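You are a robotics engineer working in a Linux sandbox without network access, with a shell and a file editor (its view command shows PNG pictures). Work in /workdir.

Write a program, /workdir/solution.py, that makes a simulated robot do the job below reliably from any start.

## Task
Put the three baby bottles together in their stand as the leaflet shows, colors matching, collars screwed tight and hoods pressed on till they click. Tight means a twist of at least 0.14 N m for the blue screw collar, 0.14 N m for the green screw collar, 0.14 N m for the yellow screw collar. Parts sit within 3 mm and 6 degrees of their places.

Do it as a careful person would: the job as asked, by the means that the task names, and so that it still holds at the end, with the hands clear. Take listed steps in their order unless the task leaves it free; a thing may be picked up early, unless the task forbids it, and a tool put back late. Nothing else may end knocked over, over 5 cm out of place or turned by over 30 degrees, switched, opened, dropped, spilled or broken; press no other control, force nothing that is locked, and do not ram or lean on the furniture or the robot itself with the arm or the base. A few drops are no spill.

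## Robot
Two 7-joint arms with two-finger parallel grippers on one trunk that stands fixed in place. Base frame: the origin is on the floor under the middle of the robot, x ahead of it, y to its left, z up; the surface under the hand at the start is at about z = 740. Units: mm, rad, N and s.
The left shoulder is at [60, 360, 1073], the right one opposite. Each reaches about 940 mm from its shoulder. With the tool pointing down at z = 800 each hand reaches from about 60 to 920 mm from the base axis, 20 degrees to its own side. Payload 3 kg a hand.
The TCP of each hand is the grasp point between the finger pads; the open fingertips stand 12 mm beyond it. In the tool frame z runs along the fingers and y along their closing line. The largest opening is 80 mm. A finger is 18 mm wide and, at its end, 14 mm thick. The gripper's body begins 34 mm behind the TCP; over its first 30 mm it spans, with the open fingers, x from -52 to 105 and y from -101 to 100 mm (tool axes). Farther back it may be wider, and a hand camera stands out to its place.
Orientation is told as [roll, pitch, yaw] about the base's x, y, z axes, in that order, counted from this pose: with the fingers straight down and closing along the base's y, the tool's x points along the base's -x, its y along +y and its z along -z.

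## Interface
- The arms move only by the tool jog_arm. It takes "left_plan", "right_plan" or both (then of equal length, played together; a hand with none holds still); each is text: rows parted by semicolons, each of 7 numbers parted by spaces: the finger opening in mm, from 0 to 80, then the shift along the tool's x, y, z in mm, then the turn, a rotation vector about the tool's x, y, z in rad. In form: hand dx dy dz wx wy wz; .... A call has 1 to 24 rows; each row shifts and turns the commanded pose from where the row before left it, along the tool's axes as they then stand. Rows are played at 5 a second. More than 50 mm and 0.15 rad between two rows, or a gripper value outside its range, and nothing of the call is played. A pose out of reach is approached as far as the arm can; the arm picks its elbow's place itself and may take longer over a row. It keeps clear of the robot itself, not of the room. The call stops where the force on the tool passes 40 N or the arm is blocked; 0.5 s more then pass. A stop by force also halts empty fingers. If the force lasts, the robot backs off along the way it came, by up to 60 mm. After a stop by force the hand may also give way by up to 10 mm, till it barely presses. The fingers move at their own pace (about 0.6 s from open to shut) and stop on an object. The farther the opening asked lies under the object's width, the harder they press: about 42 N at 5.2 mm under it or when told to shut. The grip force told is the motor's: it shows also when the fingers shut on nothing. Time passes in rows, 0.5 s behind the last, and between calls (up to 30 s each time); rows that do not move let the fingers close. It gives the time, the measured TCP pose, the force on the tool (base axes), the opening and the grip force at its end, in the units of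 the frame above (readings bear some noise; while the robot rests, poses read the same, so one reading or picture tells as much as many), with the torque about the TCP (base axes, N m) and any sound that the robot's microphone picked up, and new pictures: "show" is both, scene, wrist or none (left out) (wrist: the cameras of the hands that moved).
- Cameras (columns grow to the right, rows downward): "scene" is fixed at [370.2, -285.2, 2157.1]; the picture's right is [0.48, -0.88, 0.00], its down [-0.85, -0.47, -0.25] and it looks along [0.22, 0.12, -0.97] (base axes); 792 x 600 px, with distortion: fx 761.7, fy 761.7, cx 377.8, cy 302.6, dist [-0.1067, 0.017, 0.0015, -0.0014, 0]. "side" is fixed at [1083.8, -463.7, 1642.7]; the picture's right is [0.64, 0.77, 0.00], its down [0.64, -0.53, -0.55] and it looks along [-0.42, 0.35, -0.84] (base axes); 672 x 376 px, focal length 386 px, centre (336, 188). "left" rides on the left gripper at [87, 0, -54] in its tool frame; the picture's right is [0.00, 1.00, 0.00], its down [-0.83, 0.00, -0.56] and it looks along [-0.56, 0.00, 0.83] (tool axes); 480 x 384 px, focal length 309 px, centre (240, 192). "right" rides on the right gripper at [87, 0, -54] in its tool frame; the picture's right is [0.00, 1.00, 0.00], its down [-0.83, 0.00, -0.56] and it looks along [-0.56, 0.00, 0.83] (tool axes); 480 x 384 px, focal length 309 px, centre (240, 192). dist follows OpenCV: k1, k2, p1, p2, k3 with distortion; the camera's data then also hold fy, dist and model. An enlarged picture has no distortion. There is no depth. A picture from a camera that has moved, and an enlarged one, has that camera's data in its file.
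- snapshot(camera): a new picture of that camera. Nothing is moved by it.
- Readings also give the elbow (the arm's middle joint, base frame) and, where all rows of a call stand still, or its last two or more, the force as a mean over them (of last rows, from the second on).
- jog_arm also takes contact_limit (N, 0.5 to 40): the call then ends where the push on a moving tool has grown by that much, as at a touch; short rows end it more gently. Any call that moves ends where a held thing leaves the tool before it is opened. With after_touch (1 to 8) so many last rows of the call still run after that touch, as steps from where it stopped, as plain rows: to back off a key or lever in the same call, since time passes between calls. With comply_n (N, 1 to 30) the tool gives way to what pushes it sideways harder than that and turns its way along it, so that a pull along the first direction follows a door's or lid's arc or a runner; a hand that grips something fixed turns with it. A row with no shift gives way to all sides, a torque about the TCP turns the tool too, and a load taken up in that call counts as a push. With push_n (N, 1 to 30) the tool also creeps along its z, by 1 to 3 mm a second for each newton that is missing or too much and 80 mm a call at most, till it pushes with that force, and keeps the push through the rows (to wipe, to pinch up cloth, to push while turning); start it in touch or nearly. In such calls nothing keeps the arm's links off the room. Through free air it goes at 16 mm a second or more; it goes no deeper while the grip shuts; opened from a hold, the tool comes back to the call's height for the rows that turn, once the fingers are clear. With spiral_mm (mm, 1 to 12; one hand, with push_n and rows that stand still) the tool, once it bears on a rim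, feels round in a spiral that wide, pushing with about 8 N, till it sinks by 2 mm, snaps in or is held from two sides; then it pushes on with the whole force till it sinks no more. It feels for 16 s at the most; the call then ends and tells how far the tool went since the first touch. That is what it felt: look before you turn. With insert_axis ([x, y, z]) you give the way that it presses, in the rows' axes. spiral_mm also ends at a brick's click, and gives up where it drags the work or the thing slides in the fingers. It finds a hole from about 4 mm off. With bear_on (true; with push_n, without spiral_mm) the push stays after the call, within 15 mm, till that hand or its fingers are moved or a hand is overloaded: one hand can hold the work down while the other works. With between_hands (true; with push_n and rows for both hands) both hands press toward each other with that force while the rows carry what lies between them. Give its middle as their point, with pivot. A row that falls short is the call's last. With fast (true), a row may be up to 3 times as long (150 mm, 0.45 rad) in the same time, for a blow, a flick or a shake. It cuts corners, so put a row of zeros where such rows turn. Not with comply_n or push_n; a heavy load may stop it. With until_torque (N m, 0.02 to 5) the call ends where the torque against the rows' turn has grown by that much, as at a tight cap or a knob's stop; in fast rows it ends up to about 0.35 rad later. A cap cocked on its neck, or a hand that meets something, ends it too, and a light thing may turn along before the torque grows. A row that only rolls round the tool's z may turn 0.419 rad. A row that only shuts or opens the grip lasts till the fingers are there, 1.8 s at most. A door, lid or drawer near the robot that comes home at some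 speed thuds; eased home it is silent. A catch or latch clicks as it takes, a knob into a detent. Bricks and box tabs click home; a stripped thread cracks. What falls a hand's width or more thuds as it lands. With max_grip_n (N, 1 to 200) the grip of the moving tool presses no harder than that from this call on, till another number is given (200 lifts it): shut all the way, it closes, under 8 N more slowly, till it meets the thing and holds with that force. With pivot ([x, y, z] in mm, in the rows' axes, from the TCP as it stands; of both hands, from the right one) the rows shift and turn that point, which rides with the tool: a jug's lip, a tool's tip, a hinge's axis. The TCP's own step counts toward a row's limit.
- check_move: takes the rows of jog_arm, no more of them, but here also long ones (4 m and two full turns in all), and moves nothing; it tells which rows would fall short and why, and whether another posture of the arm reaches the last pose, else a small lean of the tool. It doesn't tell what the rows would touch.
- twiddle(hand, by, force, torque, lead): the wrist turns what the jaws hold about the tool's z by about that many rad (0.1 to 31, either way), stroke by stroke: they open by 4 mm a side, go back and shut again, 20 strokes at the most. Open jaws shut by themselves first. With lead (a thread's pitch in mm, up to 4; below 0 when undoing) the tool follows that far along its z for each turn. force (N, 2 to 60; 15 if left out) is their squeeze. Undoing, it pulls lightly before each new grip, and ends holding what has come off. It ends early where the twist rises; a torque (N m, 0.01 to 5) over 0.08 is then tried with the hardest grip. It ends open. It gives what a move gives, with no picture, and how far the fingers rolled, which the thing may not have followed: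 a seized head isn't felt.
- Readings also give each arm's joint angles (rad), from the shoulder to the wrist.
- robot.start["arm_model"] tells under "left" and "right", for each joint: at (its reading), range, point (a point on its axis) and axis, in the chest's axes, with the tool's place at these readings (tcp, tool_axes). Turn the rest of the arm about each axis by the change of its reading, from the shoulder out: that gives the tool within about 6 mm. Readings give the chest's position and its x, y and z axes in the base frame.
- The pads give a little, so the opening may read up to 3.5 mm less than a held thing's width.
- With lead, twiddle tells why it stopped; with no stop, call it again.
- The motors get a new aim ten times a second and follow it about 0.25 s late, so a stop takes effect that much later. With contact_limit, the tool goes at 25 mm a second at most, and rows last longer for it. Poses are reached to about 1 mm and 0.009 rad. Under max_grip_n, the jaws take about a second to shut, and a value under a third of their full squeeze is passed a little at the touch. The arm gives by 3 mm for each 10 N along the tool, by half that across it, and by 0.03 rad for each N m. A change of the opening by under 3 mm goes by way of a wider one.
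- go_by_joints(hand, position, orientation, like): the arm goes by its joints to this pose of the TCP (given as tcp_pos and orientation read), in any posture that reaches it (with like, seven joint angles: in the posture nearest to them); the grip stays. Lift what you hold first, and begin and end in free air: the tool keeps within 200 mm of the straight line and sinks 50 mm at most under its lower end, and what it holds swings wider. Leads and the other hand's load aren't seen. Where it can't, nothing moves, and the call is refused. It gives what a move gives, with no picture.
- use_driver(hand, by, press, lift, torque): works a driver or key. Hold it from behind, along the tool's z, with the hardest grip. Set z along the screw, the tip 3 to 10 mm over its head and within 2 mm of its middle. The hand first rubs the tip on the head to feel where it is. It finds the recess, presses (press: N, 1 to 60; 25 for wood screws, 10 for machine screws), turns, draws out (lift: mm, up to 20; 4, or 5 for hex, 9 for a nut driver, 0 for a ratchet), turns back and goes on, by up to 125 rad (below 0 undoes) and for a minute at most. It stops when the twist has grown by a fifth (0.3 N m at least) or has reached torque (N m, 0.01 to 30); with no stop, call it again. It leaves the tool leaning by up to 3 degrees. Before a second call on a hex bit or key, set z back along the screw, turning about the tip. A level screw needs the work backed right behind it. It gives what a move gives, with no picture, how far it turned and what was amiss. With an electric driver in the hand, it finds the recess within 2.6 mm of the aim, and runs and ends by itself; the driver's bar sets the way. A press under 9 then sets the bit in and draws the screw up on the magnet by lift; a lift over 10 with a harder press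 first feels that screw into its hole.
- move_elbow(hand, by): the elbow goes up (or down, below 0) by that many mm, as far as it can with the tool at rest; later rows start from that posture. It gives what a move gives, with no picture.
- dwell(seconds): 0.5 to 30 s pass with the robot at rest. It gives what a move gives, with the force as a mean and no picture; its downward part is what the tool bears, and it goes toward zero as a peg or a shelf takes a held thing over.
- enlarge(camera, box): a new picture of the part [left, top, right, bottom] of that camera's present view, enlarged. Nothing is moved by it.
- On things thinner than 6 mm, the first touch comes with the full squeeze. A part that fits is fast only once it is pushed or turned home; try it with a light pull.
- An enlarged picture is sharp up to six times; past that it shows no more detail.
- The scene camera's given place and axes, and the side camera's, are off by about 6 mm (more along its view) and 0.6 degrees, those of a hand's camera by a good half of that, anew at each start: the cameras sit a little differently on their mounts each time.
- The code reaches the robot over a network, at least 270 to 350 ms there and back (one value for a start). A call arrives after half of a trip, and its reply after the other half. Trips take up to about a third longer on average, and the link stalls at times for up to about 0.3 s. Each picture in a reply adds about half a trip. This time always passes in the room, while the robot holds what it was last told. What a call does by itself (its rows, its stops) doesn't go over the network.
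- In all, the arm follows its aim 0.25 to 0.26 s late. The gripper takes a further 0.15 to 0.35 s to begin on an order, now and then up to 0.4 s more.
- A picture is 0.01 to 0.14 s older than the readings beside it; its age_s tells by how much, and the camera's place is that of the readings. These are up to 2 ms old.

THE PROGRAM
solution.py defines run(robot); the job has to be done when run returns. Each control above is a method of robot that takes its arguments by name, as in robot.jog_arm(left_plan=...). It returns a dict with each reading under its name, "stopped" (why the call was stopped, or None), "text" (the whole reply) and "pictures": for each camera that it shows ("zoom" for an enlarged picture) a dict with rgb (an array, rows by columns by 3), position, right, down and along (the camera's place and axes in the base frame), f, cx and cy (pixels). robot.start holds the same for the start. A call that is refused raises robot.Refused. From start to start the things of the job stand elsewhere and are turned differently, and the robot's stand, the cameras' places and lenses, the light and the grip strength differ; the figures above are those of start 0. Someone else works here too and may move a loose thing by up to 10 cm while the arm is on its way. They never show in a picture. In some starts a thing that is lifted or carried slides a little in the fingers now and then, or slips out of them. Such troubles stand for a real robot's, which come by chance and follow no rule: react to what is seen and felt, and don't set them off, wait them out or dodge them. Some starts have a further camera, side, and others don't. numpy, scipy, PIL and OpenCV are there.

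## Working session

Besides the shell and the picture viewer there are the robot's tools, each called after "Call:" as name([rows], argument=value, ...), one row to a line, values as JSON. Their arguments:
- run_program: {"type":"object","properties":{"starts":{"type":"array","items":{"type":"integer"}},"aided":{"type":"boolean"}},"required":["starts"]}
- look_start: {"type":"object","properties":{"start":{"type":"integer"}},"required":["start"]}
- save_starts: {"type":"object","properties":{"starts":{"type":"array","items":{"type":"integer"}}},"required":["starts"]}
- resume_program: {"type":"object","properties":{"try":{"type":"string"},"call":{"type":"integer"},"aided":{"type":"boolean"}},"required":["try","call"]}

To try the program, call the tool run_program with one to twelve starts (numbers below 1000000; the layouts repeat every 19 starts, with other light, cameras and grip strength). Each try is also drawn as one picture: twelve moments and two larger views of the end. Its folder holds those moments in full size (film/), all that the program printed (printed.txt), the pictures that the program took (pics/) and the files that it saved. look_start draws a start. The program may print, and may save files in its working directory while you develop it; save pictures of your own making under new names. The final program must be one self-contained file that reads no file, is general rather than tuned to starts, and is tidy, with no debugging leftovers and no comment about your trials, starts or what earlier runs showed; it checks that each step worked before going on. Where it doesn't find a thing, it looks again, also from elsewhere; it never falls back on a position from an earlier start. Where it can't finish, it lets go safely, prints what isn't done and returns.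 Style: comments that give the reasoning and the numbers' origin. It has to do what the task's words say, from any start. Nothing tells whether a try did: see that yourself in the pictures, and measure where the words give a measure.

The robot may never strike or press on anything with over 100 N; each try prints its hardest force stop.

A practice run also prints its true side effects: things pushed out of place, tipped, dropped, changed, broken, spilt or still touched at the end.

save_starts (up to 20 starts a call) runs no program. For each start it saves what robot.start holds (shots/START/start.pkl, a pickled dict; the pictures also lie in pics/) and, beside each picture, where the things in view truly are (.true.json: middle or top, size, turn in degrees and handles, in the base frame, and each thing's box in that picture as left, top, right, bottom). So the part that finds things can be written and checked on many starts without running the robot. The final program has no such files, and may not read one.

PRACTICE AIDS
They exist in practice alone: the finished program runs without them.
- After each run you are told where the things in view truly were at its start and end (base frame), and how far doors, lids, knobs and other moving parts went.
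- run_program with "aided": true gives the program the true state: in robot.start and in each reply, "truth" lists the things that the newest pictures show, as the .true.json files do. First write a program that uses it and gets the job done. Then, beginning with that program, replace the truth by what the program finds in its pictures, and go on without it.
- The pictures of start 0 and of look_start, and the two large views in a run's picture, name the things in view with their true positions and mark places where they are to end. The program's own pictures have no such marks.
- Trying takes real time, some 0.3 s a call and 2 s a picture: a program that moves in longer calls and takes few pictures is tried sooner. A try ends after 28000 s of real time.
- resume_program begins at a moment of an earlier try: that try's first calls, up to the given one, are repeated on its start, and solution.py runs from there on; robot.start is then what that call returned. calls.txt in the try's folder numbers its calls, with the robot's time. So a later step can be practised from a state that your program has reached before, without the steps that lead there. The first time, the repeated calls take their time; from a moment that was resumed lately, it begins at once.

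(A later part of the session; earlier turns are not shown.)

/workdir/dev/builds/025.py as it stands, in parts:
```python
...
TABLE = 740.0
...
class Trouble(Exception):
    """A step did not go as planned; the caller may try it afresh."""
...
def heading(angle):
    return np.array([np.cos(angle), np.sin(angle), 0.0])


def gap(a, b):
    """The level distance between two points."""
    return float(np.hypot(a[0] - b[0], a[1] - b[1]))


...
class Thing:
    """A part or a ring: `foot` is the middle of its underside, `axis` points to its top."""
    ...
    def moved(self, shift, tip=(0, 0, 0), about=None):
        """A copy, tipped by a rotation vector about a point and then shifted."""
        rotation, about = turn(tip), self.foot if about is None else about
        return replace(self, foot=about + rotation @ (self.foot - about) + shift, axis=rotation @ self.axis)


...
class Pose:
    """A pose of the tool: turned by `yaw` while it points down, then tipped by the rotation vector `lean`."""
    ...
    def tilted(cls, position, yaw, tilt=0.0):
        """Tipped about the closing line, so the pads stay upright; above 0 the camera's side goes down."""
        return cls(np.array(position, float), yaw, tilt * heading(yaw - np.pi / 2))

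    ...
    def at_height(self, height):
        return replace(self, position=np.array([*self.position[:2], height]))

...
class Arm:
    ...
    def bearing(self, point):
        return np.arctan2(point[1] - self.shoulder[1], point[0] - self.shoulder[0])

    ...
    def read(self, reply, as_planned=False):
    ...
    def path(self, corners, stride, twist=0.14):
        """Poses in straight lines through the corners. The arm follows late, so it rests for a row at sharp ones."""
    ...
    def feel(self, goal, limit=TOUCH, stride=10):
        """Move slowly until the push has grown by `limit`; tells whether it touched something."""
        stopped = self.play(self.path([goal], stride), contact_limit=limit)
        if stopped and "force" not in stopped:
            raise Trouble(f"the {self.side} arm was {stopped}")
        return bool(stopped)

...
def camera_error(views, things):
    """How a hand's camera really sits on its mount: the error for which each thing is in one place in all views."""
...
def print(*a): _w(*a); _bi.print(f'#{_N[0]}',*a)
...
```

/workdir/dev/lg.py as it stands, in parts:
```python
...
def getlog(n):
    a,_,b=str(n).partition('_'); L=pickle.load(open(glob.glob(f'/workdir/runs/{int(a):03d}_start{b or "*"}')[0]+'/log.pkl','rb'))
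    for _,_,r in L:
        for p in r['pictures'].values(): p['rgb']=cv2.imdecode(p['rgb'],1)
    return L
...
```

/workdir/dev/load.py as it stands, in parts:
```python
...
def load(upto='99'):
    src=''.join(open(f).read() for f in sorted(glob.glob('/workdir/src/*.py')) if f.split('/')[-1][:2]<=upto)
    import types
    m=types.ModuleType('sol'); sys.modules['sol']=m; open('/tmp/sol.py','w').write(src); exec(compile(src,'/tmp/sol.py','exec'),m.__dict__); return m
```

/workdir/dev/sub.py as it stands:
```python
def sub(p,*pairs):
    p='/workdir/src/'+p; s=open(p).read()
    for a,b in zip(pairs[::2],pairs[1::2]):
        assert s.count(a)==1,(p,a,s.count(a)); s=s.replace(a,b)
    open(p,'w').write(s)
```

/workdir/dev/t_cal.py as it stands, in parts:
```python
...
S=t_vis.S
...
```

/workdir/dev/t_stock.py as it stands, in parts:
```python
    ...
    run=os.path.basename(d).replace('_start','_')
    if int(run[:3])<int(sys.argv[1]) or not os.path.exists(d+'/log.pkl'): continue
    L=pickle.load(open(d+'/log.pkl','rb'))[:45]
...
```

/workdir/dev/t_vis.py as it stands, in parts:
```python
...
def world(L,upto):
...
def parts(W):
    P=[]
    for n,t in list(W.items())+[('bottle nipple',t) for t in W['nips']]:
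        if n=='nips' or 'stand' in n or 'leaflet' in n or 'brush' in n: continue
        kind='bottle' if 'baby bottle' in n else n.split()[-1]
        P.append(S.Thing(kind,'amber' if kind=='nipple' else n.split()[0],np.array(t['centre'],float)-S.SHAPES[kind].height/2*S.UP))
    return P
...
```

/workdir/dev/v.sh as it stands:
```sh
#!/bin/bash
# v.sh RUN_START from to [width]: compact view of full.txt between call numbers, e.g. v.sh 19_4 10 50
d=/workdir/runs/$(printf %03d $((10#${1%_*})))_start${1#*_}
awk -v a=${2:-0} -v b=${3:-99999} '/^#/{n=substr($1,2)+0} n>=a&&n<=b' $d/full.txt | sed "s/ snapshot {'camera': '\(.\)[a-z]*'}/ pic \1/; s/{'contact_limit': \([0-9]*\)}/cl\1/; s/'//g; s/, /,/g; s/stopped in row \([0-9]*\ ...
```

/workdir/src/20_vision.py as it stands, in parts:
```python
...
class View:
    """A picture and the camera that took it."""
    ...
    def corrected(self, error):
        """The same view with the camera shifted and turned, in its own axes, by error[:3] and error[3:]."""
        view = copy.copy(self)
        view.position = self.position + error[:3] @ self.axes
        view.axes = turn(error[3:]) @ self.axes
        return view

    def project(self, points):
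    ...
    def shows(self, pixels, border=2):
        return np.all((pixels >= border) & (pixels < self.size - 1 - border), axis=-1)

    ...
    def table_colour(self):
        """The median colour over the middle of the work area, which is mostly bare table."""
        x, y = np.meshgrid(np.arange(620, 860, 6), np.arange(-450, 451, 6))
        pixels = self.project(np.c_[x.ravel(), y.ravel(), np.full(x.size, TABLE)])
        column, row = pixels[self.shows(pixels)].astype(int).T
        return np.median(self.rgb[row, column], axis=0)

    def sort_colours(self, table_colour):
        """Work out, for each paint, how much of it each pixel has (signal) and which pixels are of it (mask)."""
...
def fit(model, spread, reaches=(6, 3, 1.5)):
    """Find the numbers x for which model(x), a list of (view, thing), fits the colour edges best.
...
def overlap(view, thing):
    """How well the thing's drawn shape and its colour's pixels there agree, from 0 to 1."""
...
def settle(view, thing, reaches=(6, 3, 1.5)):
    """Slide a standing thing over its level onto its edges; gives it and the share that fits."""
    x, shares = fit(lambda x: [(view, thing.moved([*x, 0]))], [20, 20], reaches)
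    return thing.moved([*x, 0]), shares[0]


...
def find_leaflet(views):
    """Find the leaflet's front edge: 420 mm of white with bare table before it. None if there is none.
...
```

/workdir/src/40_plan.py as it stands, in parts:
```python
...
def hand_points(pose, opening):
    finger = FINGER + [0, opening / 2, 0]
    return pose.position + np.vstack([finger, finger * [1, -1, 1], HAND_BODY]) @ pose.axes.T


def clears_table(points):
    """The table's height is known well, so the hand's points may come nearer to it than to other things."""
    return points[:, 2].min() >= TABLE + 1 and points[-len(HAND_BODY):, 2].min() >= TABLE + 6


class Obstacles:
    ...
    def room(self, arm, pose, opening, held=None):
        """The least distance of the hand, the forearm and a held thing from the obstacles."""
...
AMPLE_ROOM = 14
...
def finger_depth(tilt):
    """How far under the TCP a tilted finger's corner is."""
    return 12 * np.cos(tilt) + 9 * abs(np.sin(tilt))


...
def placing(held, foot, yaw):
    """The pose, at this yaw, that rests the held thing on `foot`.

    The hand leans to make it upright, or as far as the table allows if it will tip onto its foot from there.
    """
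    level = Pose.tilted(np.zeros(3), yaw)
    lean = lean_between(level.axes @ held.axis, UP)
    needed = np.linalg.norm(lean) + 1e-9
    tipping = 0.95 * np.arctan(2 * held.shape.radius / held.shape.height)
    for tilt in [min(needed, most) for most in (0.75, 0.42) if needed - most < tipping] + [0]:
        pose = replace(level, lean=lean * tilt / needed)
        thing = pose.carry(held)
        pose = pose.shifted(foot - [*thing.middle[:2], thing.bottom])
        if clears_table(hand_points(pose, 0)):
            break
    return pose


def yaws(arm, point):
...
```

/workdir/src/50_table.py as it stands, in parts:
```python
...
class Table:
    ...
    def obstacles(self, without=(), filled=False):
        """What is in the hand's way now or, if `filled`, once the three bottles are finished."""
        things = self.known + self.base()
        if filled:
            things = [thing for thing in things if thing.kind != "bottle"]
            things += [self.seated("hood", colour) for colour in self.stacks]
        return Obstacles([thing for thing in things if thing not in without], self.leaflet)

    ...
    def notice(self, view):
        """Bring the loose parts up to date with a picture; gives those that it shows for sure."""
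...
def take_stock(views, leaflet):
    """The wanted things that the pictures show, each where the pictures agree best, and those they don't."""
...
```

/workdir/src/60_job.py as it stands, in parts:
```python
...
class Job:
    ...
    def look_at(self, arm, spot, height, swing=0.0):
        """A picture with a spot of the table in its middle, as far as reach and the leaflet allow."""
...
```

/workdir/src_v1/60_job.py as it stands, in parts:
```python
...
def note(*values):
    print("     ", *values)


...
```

View /workdir/dev/sheet.png

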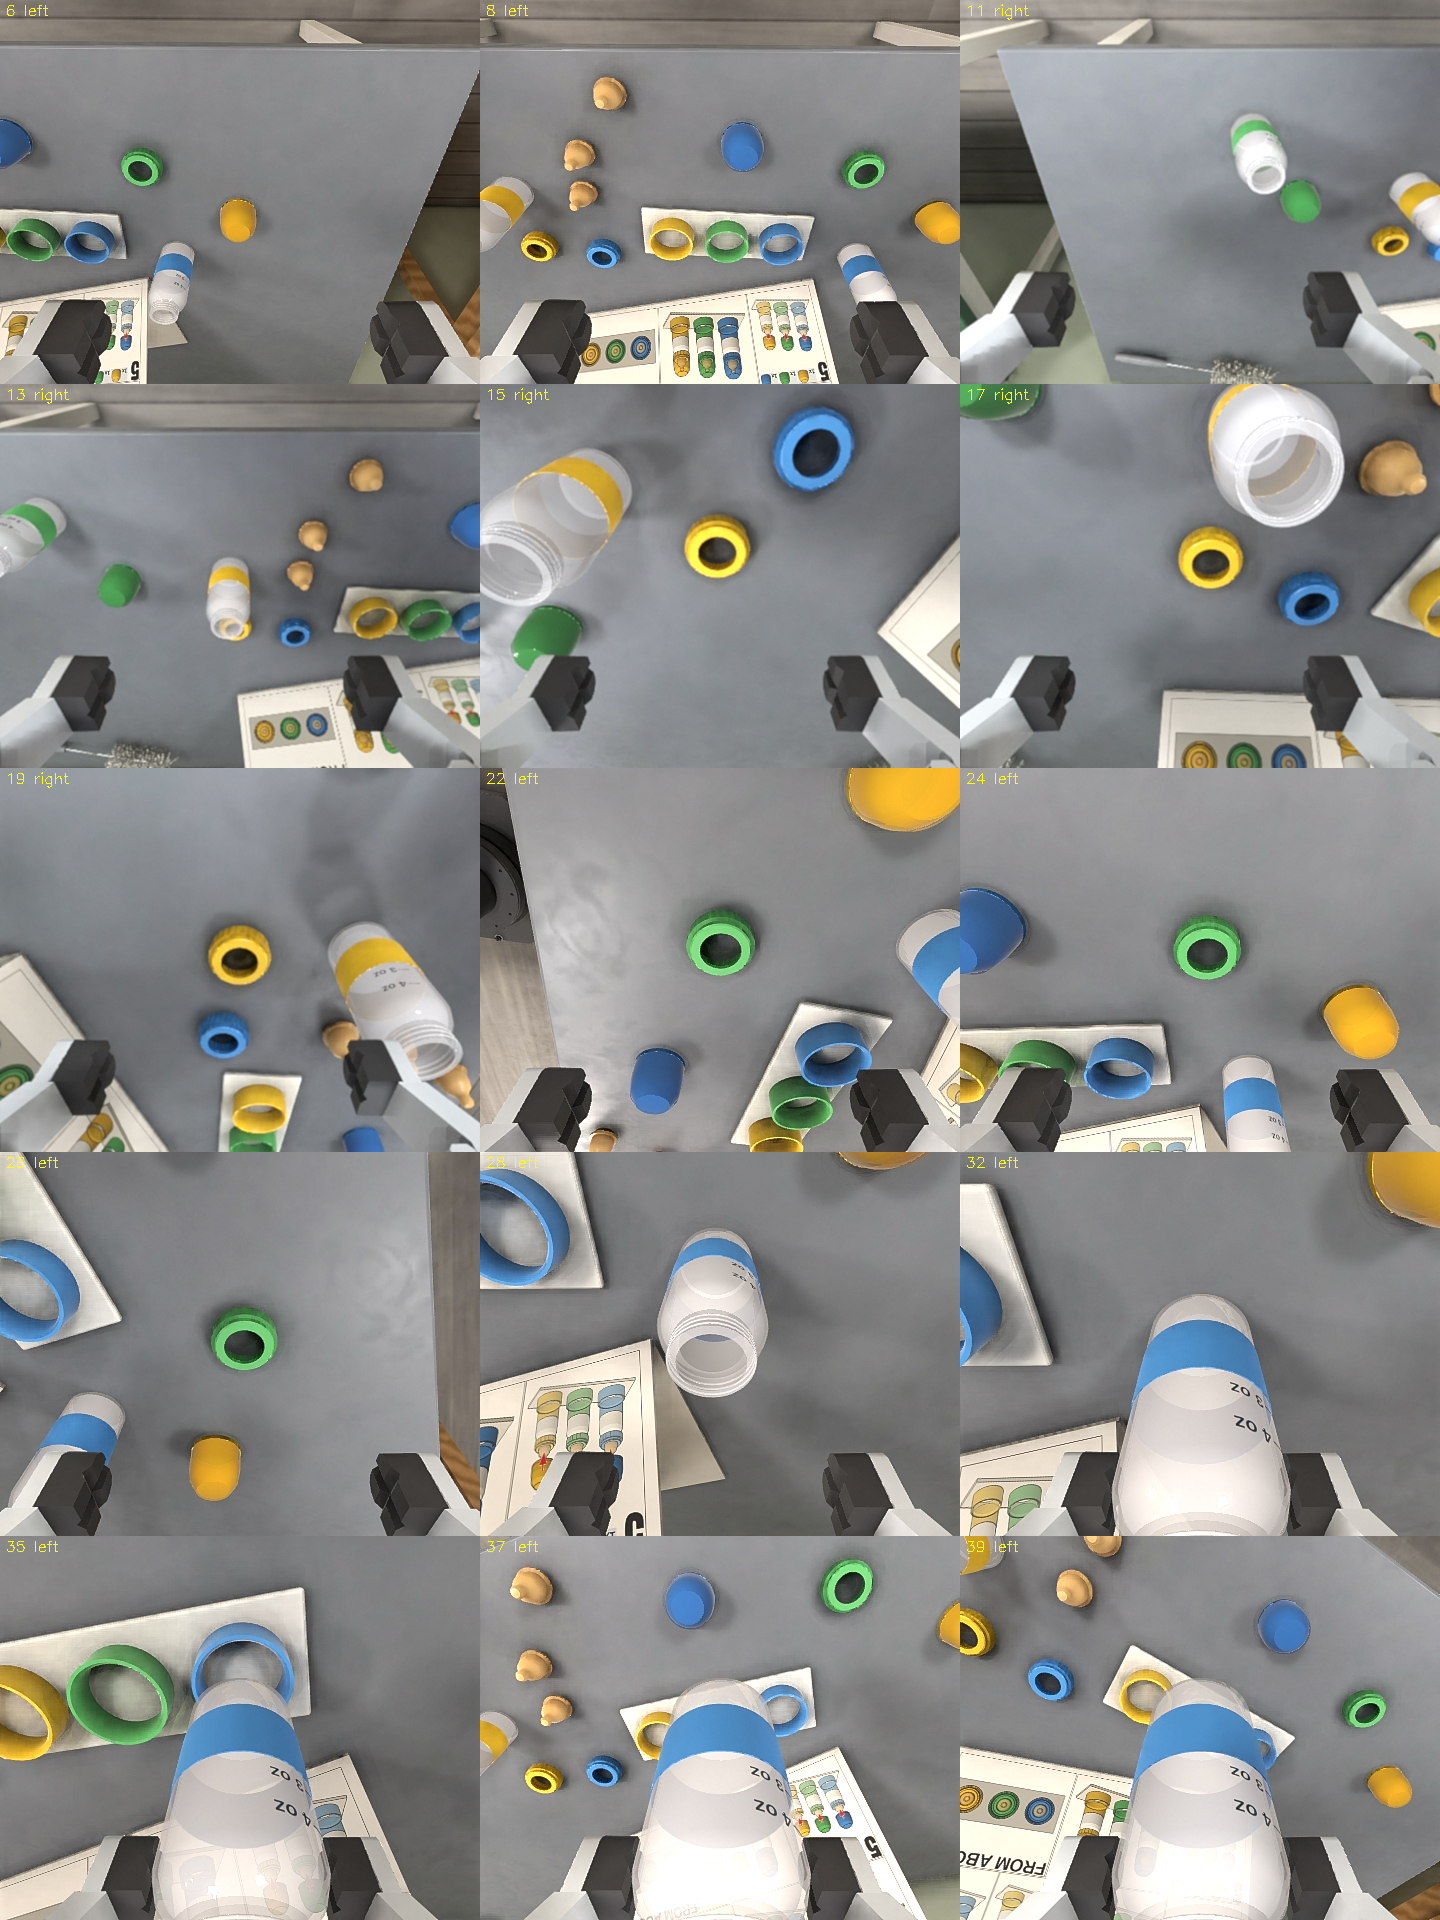

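```bash
cd /workdir/dev; cat t_cal.py; cat > t_c2.py <<'E'
from t_vis import *
run=sys.argv[1]; c=sys.argv[2]
L=getlog(run); pics=[n for n,(name,kw,r) in enumerate(L) if name=='snapshot' and kw['camera']==c][:5]
V=[]; tc=None
for n in pics:
    v=S.View(L[n][2]['pictures'][c]); tc=v.table_colour() if tc is None else tc; v.sort_colours(tc); V.append(v); print(n,v.focal,v.centre,v.distortion,L[n][2]['pictures'][c].get('age_s'))
W=world(L,pics[-1]); P=parts(W); st=W['baby bottle stand']; a=np.radians(st['yaw'])
P+=[S.Thing('ring',col,np.array([*st['centre'][:2],746.])+(i-1)*76*S.heading(a)) for i,col in enumerate(S.COLOURS)]
for v in V: v.known=P
for n,v in zip(pics,V):
    for t in P:
        if v.shows(v.project(t.foot),20):
            seen,share=S.settle(v,t,(8,4,2)); print(n,t,round(S.gap(v.position,t.foot)),(seen.foot-t.foot)[:2],round(share,2),round(S.overlap(v,seen),2))
pairs=[(v,t) for v in V for t in P if v.shows(v.project(t.foot),20) and t.kind!='hood']
x,sh=S.fit(lambda x:[(v.corrected(x),t) for v,t in pairs],[6]*3+[.01]*3,(15,12,8,6,4,2,1.5,1.5)); print('true',x[:3],x[3:]*1000,sh)
print('mine',S.camera_error(V,P))
E
python3 t_c2.py 25_105 left
```

```text
# offline: true camera error (from true places) against the estimate
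from lg import *; import t_vis, re
S=t_vis.S
for run in sys.argv[1:]:
    L=getlog(run); tc={}; P={'left':[],'right':[]}
    txt=open(glob.glob('/workdir/runs/%03d_start%s'%(int(run.split('_')[0]),run.split('_')[1]))[0]+'/full.txt').read()
    est=[np.array(eval(x)) for x in re.findall(r'camera (\[.*\])',txt)]
    for n,(name,kw,r) in enumerate(L):
        if name!='snapshot' or kw['camera'] not in P or len(P[kw['camera']])>70: continue
        c=kw['camera']; v=S.View(r['pictures'][c]); tc.setdefault(c,v.table_colour()); v.sort_colours(tc[c])
        T=[t for t in r['truth'] if t['tilt']<0.3 and not any(w in t['name'] for w in ('stand','leaflet','brush','hood'))]
        th=t_vis.parts({**{t['name']:t for t in T if 'nipple' not in t['name']},'nips':[t for t in T if 'nipple' in t['name']]})
        v.known=th
        for t in th:
            if t.kind=='nipple' and t.foot[2]>750 and any(o.kind=='collar' and S.gap(o.foot,t.foot)<5 for o in th): continue
            if S.gap(v.position,t.foot)<300 and v.shows(v.project(t.at(t.shape.coloured_middle)),20):
                s,sh=S.settle(v,t,(8,4,2))
                if sh>0.6: P[c].append((v,t))
    for k,c in enumerate(('right','left')):
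        x,sh=S.fit(lambda x:[(v.corrected(x),t) for v,t in P[c]],[3.5]*3+[.006]*3,(8,4,2,1.5))
        print(run,c,len(P[c]),'true',x[:3].round(2),(1000*x[3:]).round(1),'est-true',(est[k][:3]-x[:3]).round(2) if est else '',(1000*(est[k][3:]-x[3:])).round(1) if est else '')
6 [309. 309.] [240. 192.] [0. 0. 0. 0. 0.] 0.036
8 [309. 309.] [240. 192.] [0. 0. 0. 0. 0.] 0.031
22 [309. 309.] [240. 192.] [0. 0. 0. 0. 0.] 0.049
24 [309. 309.] [240. 192.] [0. 0. 0. 0. 0.] 0.031
26 [309. 309.] [240. 192.] [0. 0. 0. 0. 0.] 0.033
6 blue bottle 351 [ 8.55 -5.35] 1.0 0.92
6 green collar 225 [ 0.73 -4.2 ] 0.93 0.87
6 yellow hood 264 [ 4.54 -1.79] 1.0 0.93
6 blue ring 369 [ 4.12 -7.88] 0.78 0.89
6 green ring 413 [  2.62 -10.52] 0.73 0.91
8 blue bottle 396 [11.35  5.99] 1.0 0.93
8 yellow bottle 352 [  2.21 -10.74] 1.0 0.0
8 blue collar 378 [ 5.29 -7.09] 0.87 0.86
8 blue hood 161 [0.59 0.76] 1.0 0.94
8 green collar 260 [3.35 4.55] 0.92 0.87
8 yellow collar 415 [ 4.36 -9.7 ] 0.79 0.83
8 yellow hood 395 [8.32 8.91] 1.0 0.92
8 nipple 237 [ 0.45 -4.94] 0.97 0.91
8 nipple 286 [ 2.05 -6.31] 0.97 0.91
8 nipple 154 [-0.95 -3.55] 1.0 0.95
8 blue ring 318 [6.32 0.91] 0.86 0.9
8 green ring 303 [ 4.9  -1.31] 0.81 0.9
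8 yellow ring 306 [ 3.83 -3.73] 0.76 0.8
22 blue bottle 191 [ 9.53 -2.8 ] 0.67 0.0
22 blue hood 268 [-4.46 -7.74] 0.69 0.92
22 green collar 119 [ 0.4 -0.5] 0.46 0.83
22 nipple 415 [ -7.97 -22.87] 0.65 0.0
22 blue ring 246 [ 6.07 -5.3 ] 0.48 0.87
22 green ring 311 [  3.34 -12.96] 0.43 0.86
22 yellow ring 380 [  1.83 -16.16] 0.33 0.0
24 blue bottle 271 [14.77  1.1 ] 0.64 0.9
24 blue hood 182 [-1.69 -5.62] 0.85 0.0
24 green collar 122 [1.35 0.51] 0.55 0.85
24 yellow hood 223 [7.18 7.74] 0.56 0.88
24 blue ring 256 [ 6.75 -6.2 ] 0.44 0.88
24 green ring 290 [  4.88 -10.04] 0.41 0.48
26 blue bottle 242 [11.32  5.94] 0.58 0.87
26 green collar 127 [1.16 1.84] 0.5 0.85
26 yellow hood 264 [ 8.07 10.95] 0.52 0.87
26 blue ring 161 [ 4.61 -2.6 ] 0.65 0.0
true [-1.22 -1.1   9.92] [-3.97 -5.37  5.76] [0.71 0.94 0.97 0.95 0.44 0.62 0.88 0.93 0.82 1.   1.   1.   1.   1.   0.96 0.06 0.79 0.52 0.92 0.85 0.44 0.32 0.97 0.93 0.49 0.36 0.95 0.98]
mine [ 0.08 -4.14  6.89 -0.    0.    0.01]
```

```bash
cd /workdir; dev/v.sh 25_105 736 769 200 | grep -v "^ stand"; grep -h "camera \[" runs/02[1-5]*/full.txt | sed 's/.*camera//' | tr -d '[],' | awk '{printf "%.0f %.0f %.0f %.0f %.0f %.0f | ", $1,$2,$3,$4*1000,$5*1000,$6*1000}'
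```

```text
#736 feel/approach l n=10 cl4 p=[645.3,304.4,756.5] o=[-0.003,0.0,-0.284] F=[0.4,0.6,-0.6] Tz=0.03 w=61.1
#737 feel/close_on l n=3 cl4 p=[645.2,304.4,754.2] o=[-0.003,0.0,-0.284] F=[0.1,-0.3,-0.1] Tz=0.02 w=61.1
#738 grip/close_on l n=1 {g: 25} p=[645.2,304.4,754.2] o=[-0.003,0.0,-0.284] F=[0.2,0.5,-0.3] Tz=0.0 w=46.2
#739 pic l
 held [-8.4 -4.1 14.2] [ 7.1 -6.1 0. ] 0.33
#740 move/pick l n=3 p=[646.1,304.1,769.5] o=[-0.003,0.0,-0.284] F=[0.8,-0.4,-0.5] Tz=-0.03 w=46.2 | green collar [646,304,763] t0
#741 move/go l n=23 p=[752.5,149.1,932.8] o=[-0.004,-0.003,-0.639] F=[-0.6,-0.5,0.4] Tz=-0.01 w=46.2 | green collar [752,149,927] t0
#742 pic l
 grip [4.05,1.35,-1.47,-0.02,-0.05] [0.43]
 grip [0.1] [0.35]
 inspect green bottle [ 0.07 -0.26 0. 0. 0. 0. 0. ] [0.8] 1.0
#743 feel/approach l n=4 cl4 p=[750.2,147.7,918.7] o=[-0.004,-0.004,-0.641] F=[0.1,-0.5,-0.1] Tz=-0.03 w=46.2 | green collar [750,148,913] t0
#744 feel/approach l n=20 cl4 p=[750.0,147.3,888.8] o=[-0.003,-0.009,-0.641] F=[0.4,0.3,-0.5] Tz=0.01 w=46.2 STOP r13 force | green collar [750,148,883] t0
 short 24.8 [ 0.4 0.3 -0.5]
#745 mount/work l n=3 {push_n: 6,spiral_mm: 3} p=[751.6,145.1,874.7] o=[-0.012,-0.021,-0.64] F=[-0.5,0.0,0.6] Tz=-0.03 w=46.2 [the left tool went since the first touch: [1.7,-1.7,-11.7]] STOP stopped 
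 spiral 10.8 [ 0.49 -0.73 4.07]
While trying to put the collar on the green bottle: the green collar came to rest 11 mm over its place.

#746 dwell {seconds: 1}
#747 move/recover r n=2 p=[421.0,-521.1,1030.7] o=[0.002,0.002,-0.002] F=[0.5,-0.5,0.4] Tz=0.02 w=62.4
 CHORE put down the green collar
#748 move/go l n=21 p=[619.6,79.3,824.7] o=[-0.004,-0.002,-0.96] F=[-0.2,-0.1,-0.1] Tz=0.0 w=46.2 | green collar [619,80,816] t1
#749 pic l
 grip [13.31,3.97,-5.4,-0.02,-0.03] [0.91]
 grip [-2.94] [0.29]
While trying to put down the green collar: the place for the green collar isnt free.

#750 dwell {seconds: 1}
#751 move/recover r n=2 p=[420.9,-521.2,1030.7] o=[0.002,0.002,-0.002] F=[0.5,0.1,-0.1] Tz=0.0 w=62.4
 CHORE put down the green collar
While trying to put down the green collar: there is no place for the green collar.

#752 dwell {seconds: 1}
#753 move/recover r n=2 p=[420.9,-521.2,1030.7] o=[0.002,0.002,-0.002] F=[-0.1,0.2,1.3] Tz=-0.04 w=62.4
 CHORE put down the green collar
While trying to put down the green collar: there is no place for the green collar.

#754 dwell {seconds: 1}
#755 move/recover r n=2 p=[420.9,-521.2,1030.7] o=[0.002,0.002,-0.002] F=[0.4,0.5,0.4] Tz=0.01 w=62.4
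 CHORE put down the green collar
While trying to put down the green collar: there is no place for the green collar.

#756 dwell {seconds: 1}
#757 move/recover r n=2 p=[420.9,-521.2,1030.7] o=[0.002,0.002,-0.002] F=[-0.4,1.1,-0.4] Tz=-0.04 w=62.4
 CHORE put down the green collar
While trying to put down the green collar: there is no place for the green collar.

#758 dwell {seconds: 1}
#759 move/recover r n=2 p=[420.9,-521.2,1030.7] o=[0.002,0.002,-0.002] F=[-0.4,-0.9,0.5] Tz=0.01 w=62.4
 CHORE put down the green collar
While trying to put down the green collar: there is no place for the green collar.

#760 dwell {seconds: 1}
#761 move/recover r n=2 p=[420.9,-521.2,1030.7] o=[0.002,0.002,-0.002] F=[0.0,0.0,-1.5] Tz=-0.01 w=62.4
 CHORE put down the green collar
While trying to put down the green collar: there is no place for the green collar.

#762 dwell {seconds: 1}
#763 move/recover r n=2 p=[420.9,-521.2,1030.7] o=[0.002,0.002,-0.002] F=[-0.6,-0.1,-1.1] Tz=-0.01 w=62.4
 CHORE put down the green collar
While trying to put down the green collar: there is no place for the green collar.

#764 dwell {seconds: 1}
#765 move/recover r n=2 p=[420.9,-521.2,1030.7] o=[0.002,0.002,-0.002] F=[-0.3,-0.3,-0.4] Tz=-0.03 w=62.4
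#766 feel/finish l n=11 cl4 p=[618.7,79.7,756.7] o=[-0.004,-0.002,-0.96] F=[0.6,0.5,-0.3] Tz=0.0 w=46.2 STOP r8 force | green collar [618,80,748] t0
#767 grip/release l n=1 {g: 200} p=[618.7,79.7,756.7] o=[-0.004,-0.002,-0.96] F=[0.3,0.1,0.5] Tz=0.0 w=60.0
#768 move/let_go l n=6 p=[618.6,79.0,826.7] o=[-0.004,-0.002,-0.96] F=[-0.6,-0.2,-0.7] Tz=0.01 w=60.0
#769 move/park l n=16 p=[422.4,518.8,1028.8] o=[0.004,0.002,-0.002] F=[-0.2,1.1,0.6] Tz=-0.01 w=60.0
Not done: check the green bottle; check the yellow bottle; put the blue bottle in its ring; put the collar on the yellow bottle; put the nipple on the blue bottle; put the collar on the blue bottle; p
cpu 333 wall 3042
-0 -3 2 0 -2 -2 | 4 3 -0 -3 2 1 | -1 3 -5 -3 -3 2 | 1 2 -3 1 -1 -0 | 0 -3 1 -1 -2 2 | -1 2 -2 1 -1 0 | -0 -1 1 -1 -3 1 | -3 0 -4 -0 -1 -0 | -0 -3 2 -0 -3 -2 | 4 3 -0 -3 0 1 | -1 3 -5 -1 -3 2 | 2 2 -3 1 -1 -0 | 0 -3 1 -2 -1 2 | -2 2 -2 0 -1 0 | -0 -1 1 -0 -4 0 | -2 0 -4 -0 -1 -0 | -1 1 -2 2 1 6 | 3 1 2 -1 3 2 | 0 1 -3 1 0 -1 | 2 3 1 2 -1 -0 | -1 1 -4 -1 -1 3 | -2 -1 3 -2 -1 7 | 1 -1 0 -0 5 3 | 2 1 -0 -0 1 1 | 2 2 -0 -2 -3 -7 | -1 3 -3 -1 -0 -0 | -3 -0 1 -2 2 -4 | 1 -1 -2 2 -2 -2 | -0 1 -3 2 0 -1 | 2 3 1 2 -1 -1 | -2 1 1 -1 -2 -1 | 0 1 2 -0 -4 -5 | -1 -2 -8 3 -6 1 | 1 -1 10 3 3 -2 | 2 2 -2 4 2 2 | -3 -1 -3 -0 2 -0 | 1 -2 6 0 2 1 | 2 0 4 4 -1 3 | -2 -5 3 3 1 -1 | 0 2 1 0 -0 -2 | 4 2 -3 3 -2 -2 | -0 -1 1 -1 -0 -1 | 1 1 3 3 2 -2 | 3 -0 -5 3 -3 1 | -0 -1 -5 1 -4 -1 | 0 3 -1 -1 4 2 | 2 -4 1 8 -4 -6 | 2 -1 -2 1 2 -1 | 
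```

Call:
save_starts(starts=[200,201,202,203,204,205,206,207,208,209,210,211,212,213,214,215,216,217,218,219])

```text
shots/200: start.pkl, pics/000_scene.true.json, pics/000_right.true.json, pics/000_left.true.json, pics/000_side.true.json
shots/201: start.pkl, pics/000_scene.true.json, pics/000_right.true.json, pics/000_left.true.json, pics/000_side.true.json
shots/202: start.pkl, pics/000_scene.true.json, pics/000_right.true.json, pics/000_left.true.json, pics/000_side.true.json
shots/203: start.pkl, pics/000_scene.true.json, pics/000_right.true.json, pics/000_left.true.json, pics/000_side.true.json
shots/204: start.pkl, pics/000_scene.true.json, pics/000_right.true.json, pics/000_left.true.json, pics/000_side.true.json
shots/205: start.pkl, pics/000_scene.true.json, pics/000_right.true.json, pics/000_left.true.json, pics/000_side.true.json
shots/206: start.pkl, pics/000_scene.true.json, pics/000_right.true.json, pics/000_left.true.json, pics/000_side.true.json
shots/207: start.pkl, pics/000_scene.true.json, pics/000_right.true.json, pics/000_left.true.json, pics/000_side.true.json
shots/208: start.pkl, pics/000_scene.true.json, pics/000_right.true.json, pics/000_left.true.json, pics/000_side.true.json
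shots/209: start.pkl, pics/000_scene.true.json, pics/000_right.true.json, pics/000_left.true.json, pics/000_side.true.json
shots/210: start.pkl, pics/000_scene.true.json, pics/000_right.true.json, pics/000_left.true.json, pics/000_side.true.json
shots/211: start.pkl, pics/000_scene.true.json, pics/000_right.true.json, pics/000_left.true.json, pics/000_side.true.json
shots/212: start.pkl, pics/000_scene.true.json, pics/000_right.true.json, pics/000_left.true.json, pics/000_side.true.json
shots/213: start.pkl, pics/000_scene.true.json, pics/000_right.true.json, pics/000_left.true.json, pics/000_side.true.json
shots/214: start.pkl, pics/000_scene.true.json, pics/000_right.true.json, pics/000_left.true.json, pics/000_side.true.json
shots/215: start.pkl, pics/000_scene.true.json, pics/000_right.true.json, pics/000_left.true.json, pics/000_side.true.json
shots/216: start.pkl, pics/000_scene.true.json, pics/000_right.true.json, pics/000_left.true.json, pics/000_side.true.json
shots/217: start.pkl, pics/000_scene.true.json, pics/000_right.true.json, pics/000_left.true.json, pics/000_side.true.json
shots/218: start.pkl, pics/000_scene.true.json, pics/000_right.true.json, pics/000_left.true.json, pics/000_side.true.json
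shots/219: start.pkl, pics/000_scene.true.json, pics/000_right.true.json, pics/000_left.true.json, pics/000_side.true.json
```

```bash
cd /workdir; ls shots | tr '\n' ' '; grep -n "def camera_error" -A22 src/50_table.py; grep -n "def calibrate" -A12 src/60_job.py; grep -n "def look_at" -A14 src/60_job.py
```

```text
0 1 10 11 12 13 14 15 16 17 18 2 200 201 202 203 204 205 206 207 208 209 210 211 212 213 214 215 216 217 218 219 3 4 5 6 7 8 9 246:def camera_error(views, things):
247-    """How a hand's camera really sits on its mount: the error for which each thing is in one place in all views."""
248-    pairs = []
249-    for view in views:
250-        for index, thing in enumerate(things):
251-            if gap(view.position, thing.foot) < 330 and view.shows(view.project(thing.foot), 20):
252-                seen, share = settle(view, thing, (8, 4, 2))
253-                # The hood's pale flanks make it the least exact mark.
254-                if share * overlap(view, seen) > 0.55 and thing.kind != "hood":
255-                    pairs.append((view, index))
256-    indices = [index for _, index in pairs]
257-    marks = sorted({index for index in indices if indices.count(index) > 1})
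258-    if not marks:
259-        raise Trouble("nothing was seen from two sides")
260-    pairs = [(view, index, 6 + 2 * marks.index(index)) for view, index in pairs if index in marks]
261-    # The task gives the mount's error as about 3.5 mm and 0.35 degrees.
262-    x, _ = fit(lambda x: [(view.corrected(x[:6]), things[index].moved([*x[k:k + 2], 0])) for view, index, k in pairs],
263-               [3.5] * 3 + [0.006] * 3 + [10] * 2 * len(marks), (8, 4, 2, 1.5))
264-    return x[:6]
105:    def calibrate(self, arm):
106-        """Look at one thing from three sides: a camera that sits off shows it in three places."""
107-        marks = [thing for thing in self.table.known if thing.kind in ("ring", "collar", "nipple")]
108-        mark = min(marks, key=lambda thing: gap(thing.foot, [640, 200 * arm.sign]) + 60 * (thing.kind == "nipple"))
109-        # 150 mm is just over the loose bottles.
110-        views = arm.sightings + [self.look_at(arm, mark.foot, 150, swing) for swing in (-1.3, 0, 1.3)]
111-        arm.camera_error = camera_error(views, self.table.known)
112-        note("camera", arm.camera_error.round(3).tolist())
113-        for view in views:
114-            self.table.notice(view.corrected(arm.camera_error))
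115-
116-    def search(self, part):
117-        """Find a part that has been moved or has fallen: around its last place first, then all over the table."""
58:    def look_at(self, arm, spot, height, swing=0.0):
59-        """A picture with a spot of the table in its middle, as far as reach and the leaflet allow."""
60-        yaw = arm.bearing(spot) + swing
61-        # The camera is 87 mm behind the TCP and 54 mm over it, and looks 34 degrees ahead.
62-        pose = Pose.tilted(spot - (0.675 * (height + 34) - 87) * heading(yaw), yaw).at_height(TABLE + height)
63-        obstacles = self.obstacles()
64-        while pose.position[0] > 400 and (arm.reserve(pose) < AMPLE_RESERVE
65-                                          or obstacles.room(arm, pose, 80) < AMPLE_ROOM):
66-            pose = pose.shifted(-10 * heading(arm.bearing(pose.position)))
67-        self.go(arm, pose, None if arm.held else 80)
68-        return self.look(arm)
69-
70-    def look_around(self):
71-        """Pictures of the whole table, each with its arm: four from straight ahead, then more from other sides."""
72-        for places in (((540, 420, 0), (540, 130, 0)),
```

```bash
cd /workdir/dev; cat > /tmp/p2.py <<'E'
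import sys; sys.path.insert(0,'/workdir/dev')
from sub import sub
s=open('/workdir/src/50_table.py').read()
a=s.index('def camera_error')
s=s[:a]+'''def camera_error(views, things):
    """How a hand's camera really sits on its mount: the error for which each thing is in one place in all views.

    None unless one thing then fits well in two of the last three views, which are the close ones.
    """
    error = np.zeros(6)
    # The hood's pale flanks make it the least exact mark.
    things = [thing for thing in things if thing.kind != "hood"]
    # A camera that sits 10 mm off shows near things 4 mm too wide or narrow, so the first round is lenient.
    for least in (0.1, 0.4, 0.6):
        sightings = [[] for _ in things]
        for (k, thing), view in itertools.product(enumerate(things), views):
            if gap(view.position, thing.foot) < 330 and view.shows(view.project(thing.foot), 20):
                seen, share = settle(view.corrected(error), thing, (12, 6, 3))
                if share > least and overlap(view.corrected(error), seen) > 0.6:
                    sightings[k].append((view, seen.foot))
        things = [replace(thing, foot=np.mean([foot for _, foot in own], axis=0)) if own else thing
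                  for thing, own in zip(things, sightings)]
        marks = [(thing, [view for view, _ in own]) for thing, own in zip(things, sightings) if len(own) > 1]
        if not marks:
            return None

        def model(x):
            return [(view.corrected(error + x[:6]), thing.moved([*shift, 0]))
                    for (thing, own), shift in zip(marks, x[6:].reshape(-1, 2)) for view in own]

        # The task gives the mount's error as about 3.5 mm, more along the view, and 0.35 degrees.
        x, shares = fit(model, [3.5, 3.5, 6] + [0.006] * 3 + [10, 10] * len(marks), (10, 6, 3, 1.5))
        error = error + x[:6]
    return error if any(sum(view in own for view in views[-3:]) > 1 for _, own in marks) else None
'''
open('/workdir/src/50_table.py','w').write(s)
sub('60_job.py',
'''        mark = min(marks, key=lambda thing: gap(thing.foot, [640, 200 * arm.sign]) + 60 * (thing.kind == "nipple"))
        # 150 mm is just over the loose bottles.
        views = arm.sightings + [self.look_at(arm, mark.foot, 150, swing) for swing in (-1.3, 0, 1.3)]
        arm.camera_error = camera_error(views, self.table.known)
        note("camera", arm.camera_error.round(3).tolist())
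        for view in views:
            self.table.notice(view.corrected(arm.camera_error))
''','''        marks.sort(key=lambda thing: gap(thing.foot, [640, 200 * arm.sign]) + 60 * (thing.kind == "nipple"))
        for mark in marks[:4]:
            # 150 mm is just over the loose bottles.
            views = arm.sightings + [self.look_at(arm, mark.foot, 150, swing) for swing in (-1.3, 0, 1.3)]
            error = camera_error(views, self.table.known)
            if error is not None:
                note("camera", error.round(4).tolist())
                arm.camera_error = error
                for view in views:
                    self.table.notice(view.corrected(error))
                return
        raise Trouble("nothing fits its pictures from two sides")
''',
'''        """A picture with a spot of the table in its middle, as far as reach and the leaflet allow."""
        yaw = arm.bearing(spot) + swing
        # The camera is 87 mm behind the TCP and 54 mm over it, and looks 34 degrees ahead.
        pose = Pose.tilted(spot - (0.675 * (height + 34) - 87) * heading(yaw), yaw).at_height(TABLE + height)
''','''        """A picture with a spot of the table in its middle, as far as reach and the leaflet allow."""
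        yaw = arm.bearing(spot) + swing
        # The camera is 87 mm behind the TCP and 54 mm over it, and looks 34 degrees ahead.
        # A held bottle hides all that lies over 25 degrees ahead, so the spot is then taken at 15.
        ahead = np.tan(np.radians(15 if arm.held else 34)) * (height + 34) - 87
        pose = Pose.tilted(spot - ahead * heading(yaw), yaw).at_height(TABLE + height)
''',
'or obstacles.room(arm, pose, 80) < AMPLE_ROOM):','or obstacles.room(arm, pose, 80, arm.held) < AMPLE_ROOM):')
sub('40_plan.py',
'''        if clears_table(hand_points(pose, 0)):
            break
    return pose
''','''        if clears_table(hand_points(pose, 0)):
            return pose
    # It has been pushed up between the fingers, so it has to drop the last few mm.
    return pose.at_height(TABLE + finger_depth(0) + 1.5)
''')
E
python3 /tmp/p2.py; cat > t_c3.py <<'E'
# survey + calibration offline, with made-up extra mount errors
from t_vis import *
import os
S.note=lambda *a:None
rng=np.random.default_rng(int(sys.argv[1]))
for d in sorted(sum((glob.glob(f'/workdir/runs/{p}*') for p in sys.argv[2:]),[])):
    run=os.path.basename(d).replace('_start','_')
    L=pickle.load(open(d+'/log.pkl','rb'))[:60]
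    for _,_,r in L:
        for p in r['pictures'].values(): p['rgb']=cv2.imdecode(p['rgb'],1)
    first=next(n for n,(name,kw,r) in enumerate(L) if 'contact_limit' in kw)
    pics=[n for n,(name,kw,r) in enumerate(L[:first]) if name=='snapshot' and kw['camera'] in('left','right')][:10]
    tc={}; V=[]
    for n in pics:
        c=L[n][1]['camera']; v=S.View(L[n][2]['pictures'][c]); tc.setdefault(c,v.table_colour()); v.sort_colours(tc[c]); V.append((c,v))
    W=world(L,pics[3]); P=parts(W); out=[]; true={}
    for c in tc:
        own=[v for cc,v in V if cc==c]
        for v in own: v.known=P
        pairs=[(v,t) for v in own for t in P if v.shows(v.project(t.foot),20) and t.kind!='hood' and S.gap(v.position,t.foot)<330]
        true[c],sh=S.fit(lambda x:[(v.corrected(x),t) for v,t in pairs],[6]*3+[.006]*3,(15,12,8,6,4,2,1.5,1.5))
    for trial in range(3):
        want={c:true[c] if trial==0 else np.r_[rng.normal(0,4,2),rng.choice([-1,1])*rng.uniform(8,16),rng.normal(0,.007,3)] for c in tc}
        U=[(c,v.corrected(true[c]-want[c])) for c,v in V]
        for c,v in U: v.known=[]
        lf=S.find_leaflet([v for c,v in U[:4]])
        things,missing=S.take_stock([v for c,v in U[:4]],lf)
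        for c,v in U[4:]: v.known=things
        for c in tc:
            t0=time.time(); e=S.camera_error([v for cc,v in U if cc==c],things)
            out.append(f"{want[c][2]:.0f}:"+('None' if e is None else '%.1f,%.1f,%.1f'%tuple((e-want[c])[:3]))+(f' miss{len(missing)}' if missing else ''))
    print(run,' | '.join(out),round(time.time()-t0,1),flush=True)
E
timeout 560 python3 t_c3.py 1 025 024
```

```text
024_12 -3:0.4,0.4,-0.2 | 1:0.1,2.0,-0.7 | -16:0.3,0.2,0.1 miss1 | -8:0.2,1.9,-0.7 miss1 | -9:0.3,0.5,-0.1 miss1 | -12:0.1,1.9,-0.8 miss1 5.5
024_14 -2:0.0,-0.5,0.4 | 2:0.2,0.3,-1.0 | 16:-0.4,-0.6,0.4 miss5 | -15:-0.5,0.4,-1.5 miss5 | 13:0.1,-0.5,0.4 | 9:0.1,0.4,-1.0 4.2
024_15 2:-1.5,0.2,-1.7 | -6:0.7,0.8,-0.8 | -9:-1.4,0.3,-1.7 | -8:0.7,0.8,-0.8 | 14:-0.8,0.1,-2.1 | 13:0.6,0.9,-0.8 5.3
024_17 3:-0.2,0.4,-0.5 miss1 | 1:0.8,0.0,0.1 miss1 | -10:0.1,0.6,-0.3 miss1 | 9:-3.4,-4.0,-2.7 miss1 | 10:0.1,0.8,-0.5 miss1 | -13:-0.3,6.9,7.0 miss1 0.7
025_100 11:0.2,-0.5,-0.6 | -7:-0.0,0.1,-0.2 | 10:0.2,-0.7,-0.5 | 14:-0.1,0.1,-0.2 | 13:0.4,-0.4,-0.5 | -9:-0.1,0.2,-0.1 4.6
025_102 -2:-0.4,-0.1,-1.8 | -2:-0.4,0.1,-0.9 | -14:-0.2,0.1,-1.7 | 12:-0.3,-0.0,-0.9 | -10:-0.4,-0.1,-1.8 | 10:-0.3,0.0,-0.8 5.7
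025_103 5:-0.2,0.3,-1.0 | 8:0.4,0.7,-1.6 | 16:-0.3,0.3,-1.0 miss2 | -16:0.5,0.5,-1.4 miss2 | 11:-0.3,0.2,-1.0 miss1 | -14:0.4,0.5,-1.3 miss1 4.0
025_104 1:0.1,0.7,-0.1 | 3:0.2,-0.0,-0.2 | -10:0.0,0.7,-0.0 miss1 | 14:-0.9,-0.9,-0.4 miss1 | -12:-0.2,0.6,-0.1 miss3 | -13:0.6,-1.3,-0.2 miss3 2.1
025_105 12:-0.4,0.3,-1.6 | -1:-0.1,-0.6,-1.1 | -14:None miss5 | 13:-0.3,-0.5,-1.2 miss5 | 10:-0.4,0.3,-1.6 | 12:-0.1,-0.7,-1.1 3.6
025_106 -6:-0.5,-1.4,0.1 | 4:-0.0,1.4,-0.4 | -8:-0.4,-1.3,0.0 | 10:2.8,1.8,-0.2 | -11:0.9,-0.5,0.3 | -10:1.3,1.1,-0.4 1.9
025_98 -0:0.5,2.2,-0.4 | -4:0.1,-0.2,-1.0 | 8:0.6,2.1,-0.4 | 11:0.1,-0.1,-1.0 | 9:0.6,2.3,-0.6 miss2 | -14:0.2,-0.1,-1.0 miss2 5.5
025_99 -2:0.8,-0.1,0.4 | 1:-0.1,0.1,-0.2 | 9:1.2,-0.6,0.4 | -9:-0.0,0.2,-0.2 | -13:0.9,-0.3,0.4 miss1 | -13:0.4,-0.6,-0.0 miss1 5.1
```

Call:
save_starts(starts=[220,221,222,223,224,225,226,227,228,229,230,231,232,233,234,235,236,237,238,239])

```text
shots/220: start.pkl, pics/000_scene.true.json, pics/000_right.true.json, pics/000_left.true.json, pics/000_side.true.json
shots/221: start.pkl, pics/000_scene.true.json, pics/000_right.true.json, pics/000_left.true.json, pics/000_side.true.json
shots/222: start.pkl, pics/000_scene.true.json, pics/000_right.true.json, pics/000_left.true.json, pics/000_side.true.json
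shots/223: start.pkl, pics/000_scene.true.json, pics/000_right.true.json, pics/000_left.true.json, pics/000_side.true.json
shots/224: start.pkl, pics/000_scene.true.json, pics/000_right.true.json, pics/000_left.true.json, pics/000_side.true.json
shots/225: start.pkl, pics/000_scene.true.json, pics/000_right.true.json, pics/000_left.true.json, pics/000_side.true.json
shots/226: start.pkl, pics/000_scene.true.json, pics/000_right.true.json, pics/000_left.true.json, pics/000_side.true.json
shots/227: start.pkl, pics/000_scene.true.json, pics/000_right.true.json, pics/000_left.true.json, pics/000_side.true.json
shots/228: start.pkl, pics/000_scene.true.json, pics/000_right.true.json, pics/000_left.true.json, pics/000_side.true.json
shots/229: start.pkl, pics/000_scene.true.json, pics/000_right.true.json, pics/000_left.true.json, pics/000_side.true.json
shots/230: start.pkl, pics/000_scene.true.json, pics/000_right.true.json, pics/000_left.true.json, pics/000_side.true.json
shots/231: start.pkl, pics/000_scene.true.json, pics/000_right.true.json, pics/000_left.true.json, pics/000_side.true.json
shots/232: start.pkl, pics/000_scene.true.json, pics/000_right.true.json, pics/000_left.true.json, pics/000_side.true.json
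shots/233: start.pkl, pics/000_scene.true.json, pics/000_right.true.json, pics/000_left.true.json, pics/000_side.true.json
shots/234: start.pkl, pics/000_scene.true.json, pics/000_right.true.json, pics/000_left.true.json, pics/000_side.true.json
shots/235: start.pkl, pics/000_scene.true.json, pics/000_right.true.json, pics/000_left.true.json, pics/000_side.true.json
shots/236: start.pkl, pics/000_scene.true.json, pics/000_right.true.json, pics/000_left.true.json, pics/000_side.true.json
shots/237: start.pkl, pics/000_scene.true.json, pics/000_right.true.json, pics/000_left.true.json, pics/000_side.true.json
shots/238: start.pkl, pics/000_scene.true.json, pics/000_right.true.json, pics/000_left.true.json, pics/000_side.true.json
shots/239: start.pkl, pics/000_scene.true.json, pics/000_right.true.json, pics/000_left.true.json, pics/000_side.true.json
```

Call:
save_starts(starts=[240,241,242,243,244,245,246,247,248,249,250,251,252,253,254,255,256,257,258,259])

```text
shots/240: start.pkl, pics/000_scene.true.json, pics/000_right.true.json, pics/000_left.true.json, pics/000_side.true.json
shots/241: start.pkl, pics/000_scene.true.json, pics/000_right.true.json, pics/000_left.true.json, pics/000_side.true.json
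shots/242: start.pkl, pics/000_scene.true.json, pics/000_right.true.json, pics/000_left.true.json, pics/000_side.true.json
shots/243: start.pkl, pics/000_scene.true.json, pics/000_right.true.json, pics/000_left.true.json, pics/000_side.true.json
shots/244: start.pkl, pics/000_scene.true.json, pics/000_right.true.json, pics/000_left.true.json, pics/000_side.true.json
shots/245: start.pkl, pics/000_scene.true.json, pics/000_right.true.json, pics/000_left.true.json, pics/000_side.true.json
shots/246: start.pkl, pics/000_scene.true.json, pics/000_right.true.json, pics/000_left.true.json, pics/000_side.true.json
shots/247: start.pkl, pics/000_scene.true.json, pics/000_right.true.json, pics/000_left.true.json, pics/000_side.true.json
shots/248: start.pkl, pics/000_scene.true.json, pics/000_right.true.json, pics/000_left.true.json, pics/000_side.true.json
shots/249: start.pkl, pics/000_scene.true.json, pics/000_right.true.json, pics/000_left.true.json, pics/000_side.true.json
shots/250: start.pkl, pics/000_scene.true.json, pics/000_right.true.json, pics/000_left.true.json, pics/000_side.true.json
shots/251: start.pkl, pics/000_scene.true.json, pics/000_right.true.json, pics/000_left.true.json, pics/000_side.true.json
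shots/252: start.pkl, pics/000_scene.true.json, pics/000_right.true.json, pics/000_left.true.json, pics/000_side.true.json
shots/253: start.pkl, pics/000_scene.true.json, pics/000_right.true.json, pics/000_left.true.json, pics/000_side.true.json
shots/254: start.pkl, pics/000_scene.true.json, pics/000_right.true.json, pics/000_left.true.json, pics/000_side.true.json
shots/255: start.pkl, pics/000_scene.true.json, pics/000_right.true.json, pics/000_left.true.json, pics/000_side.true.json
shots/256: start.pkl, pics/000_scene.true.json, pics/000_right.true.json, pics/000_left.true.json, pics/000_side.true.json
shots/257: start.pkl, pics/000_scene.true.json, pics/000_right.true.json, pics/000_left.true.json, pics/000_side.true.json
shots/258: start.pkl, pics/000_scene.true.json, pics/000_right.true.json, pics/000_left.true.json, pics/000_side.true.json
shots/259: start.pkl, pics/000_scene.true.json, pics/000_right.true.json, pics/000_left.true.json, pics/000_side.true.json
```

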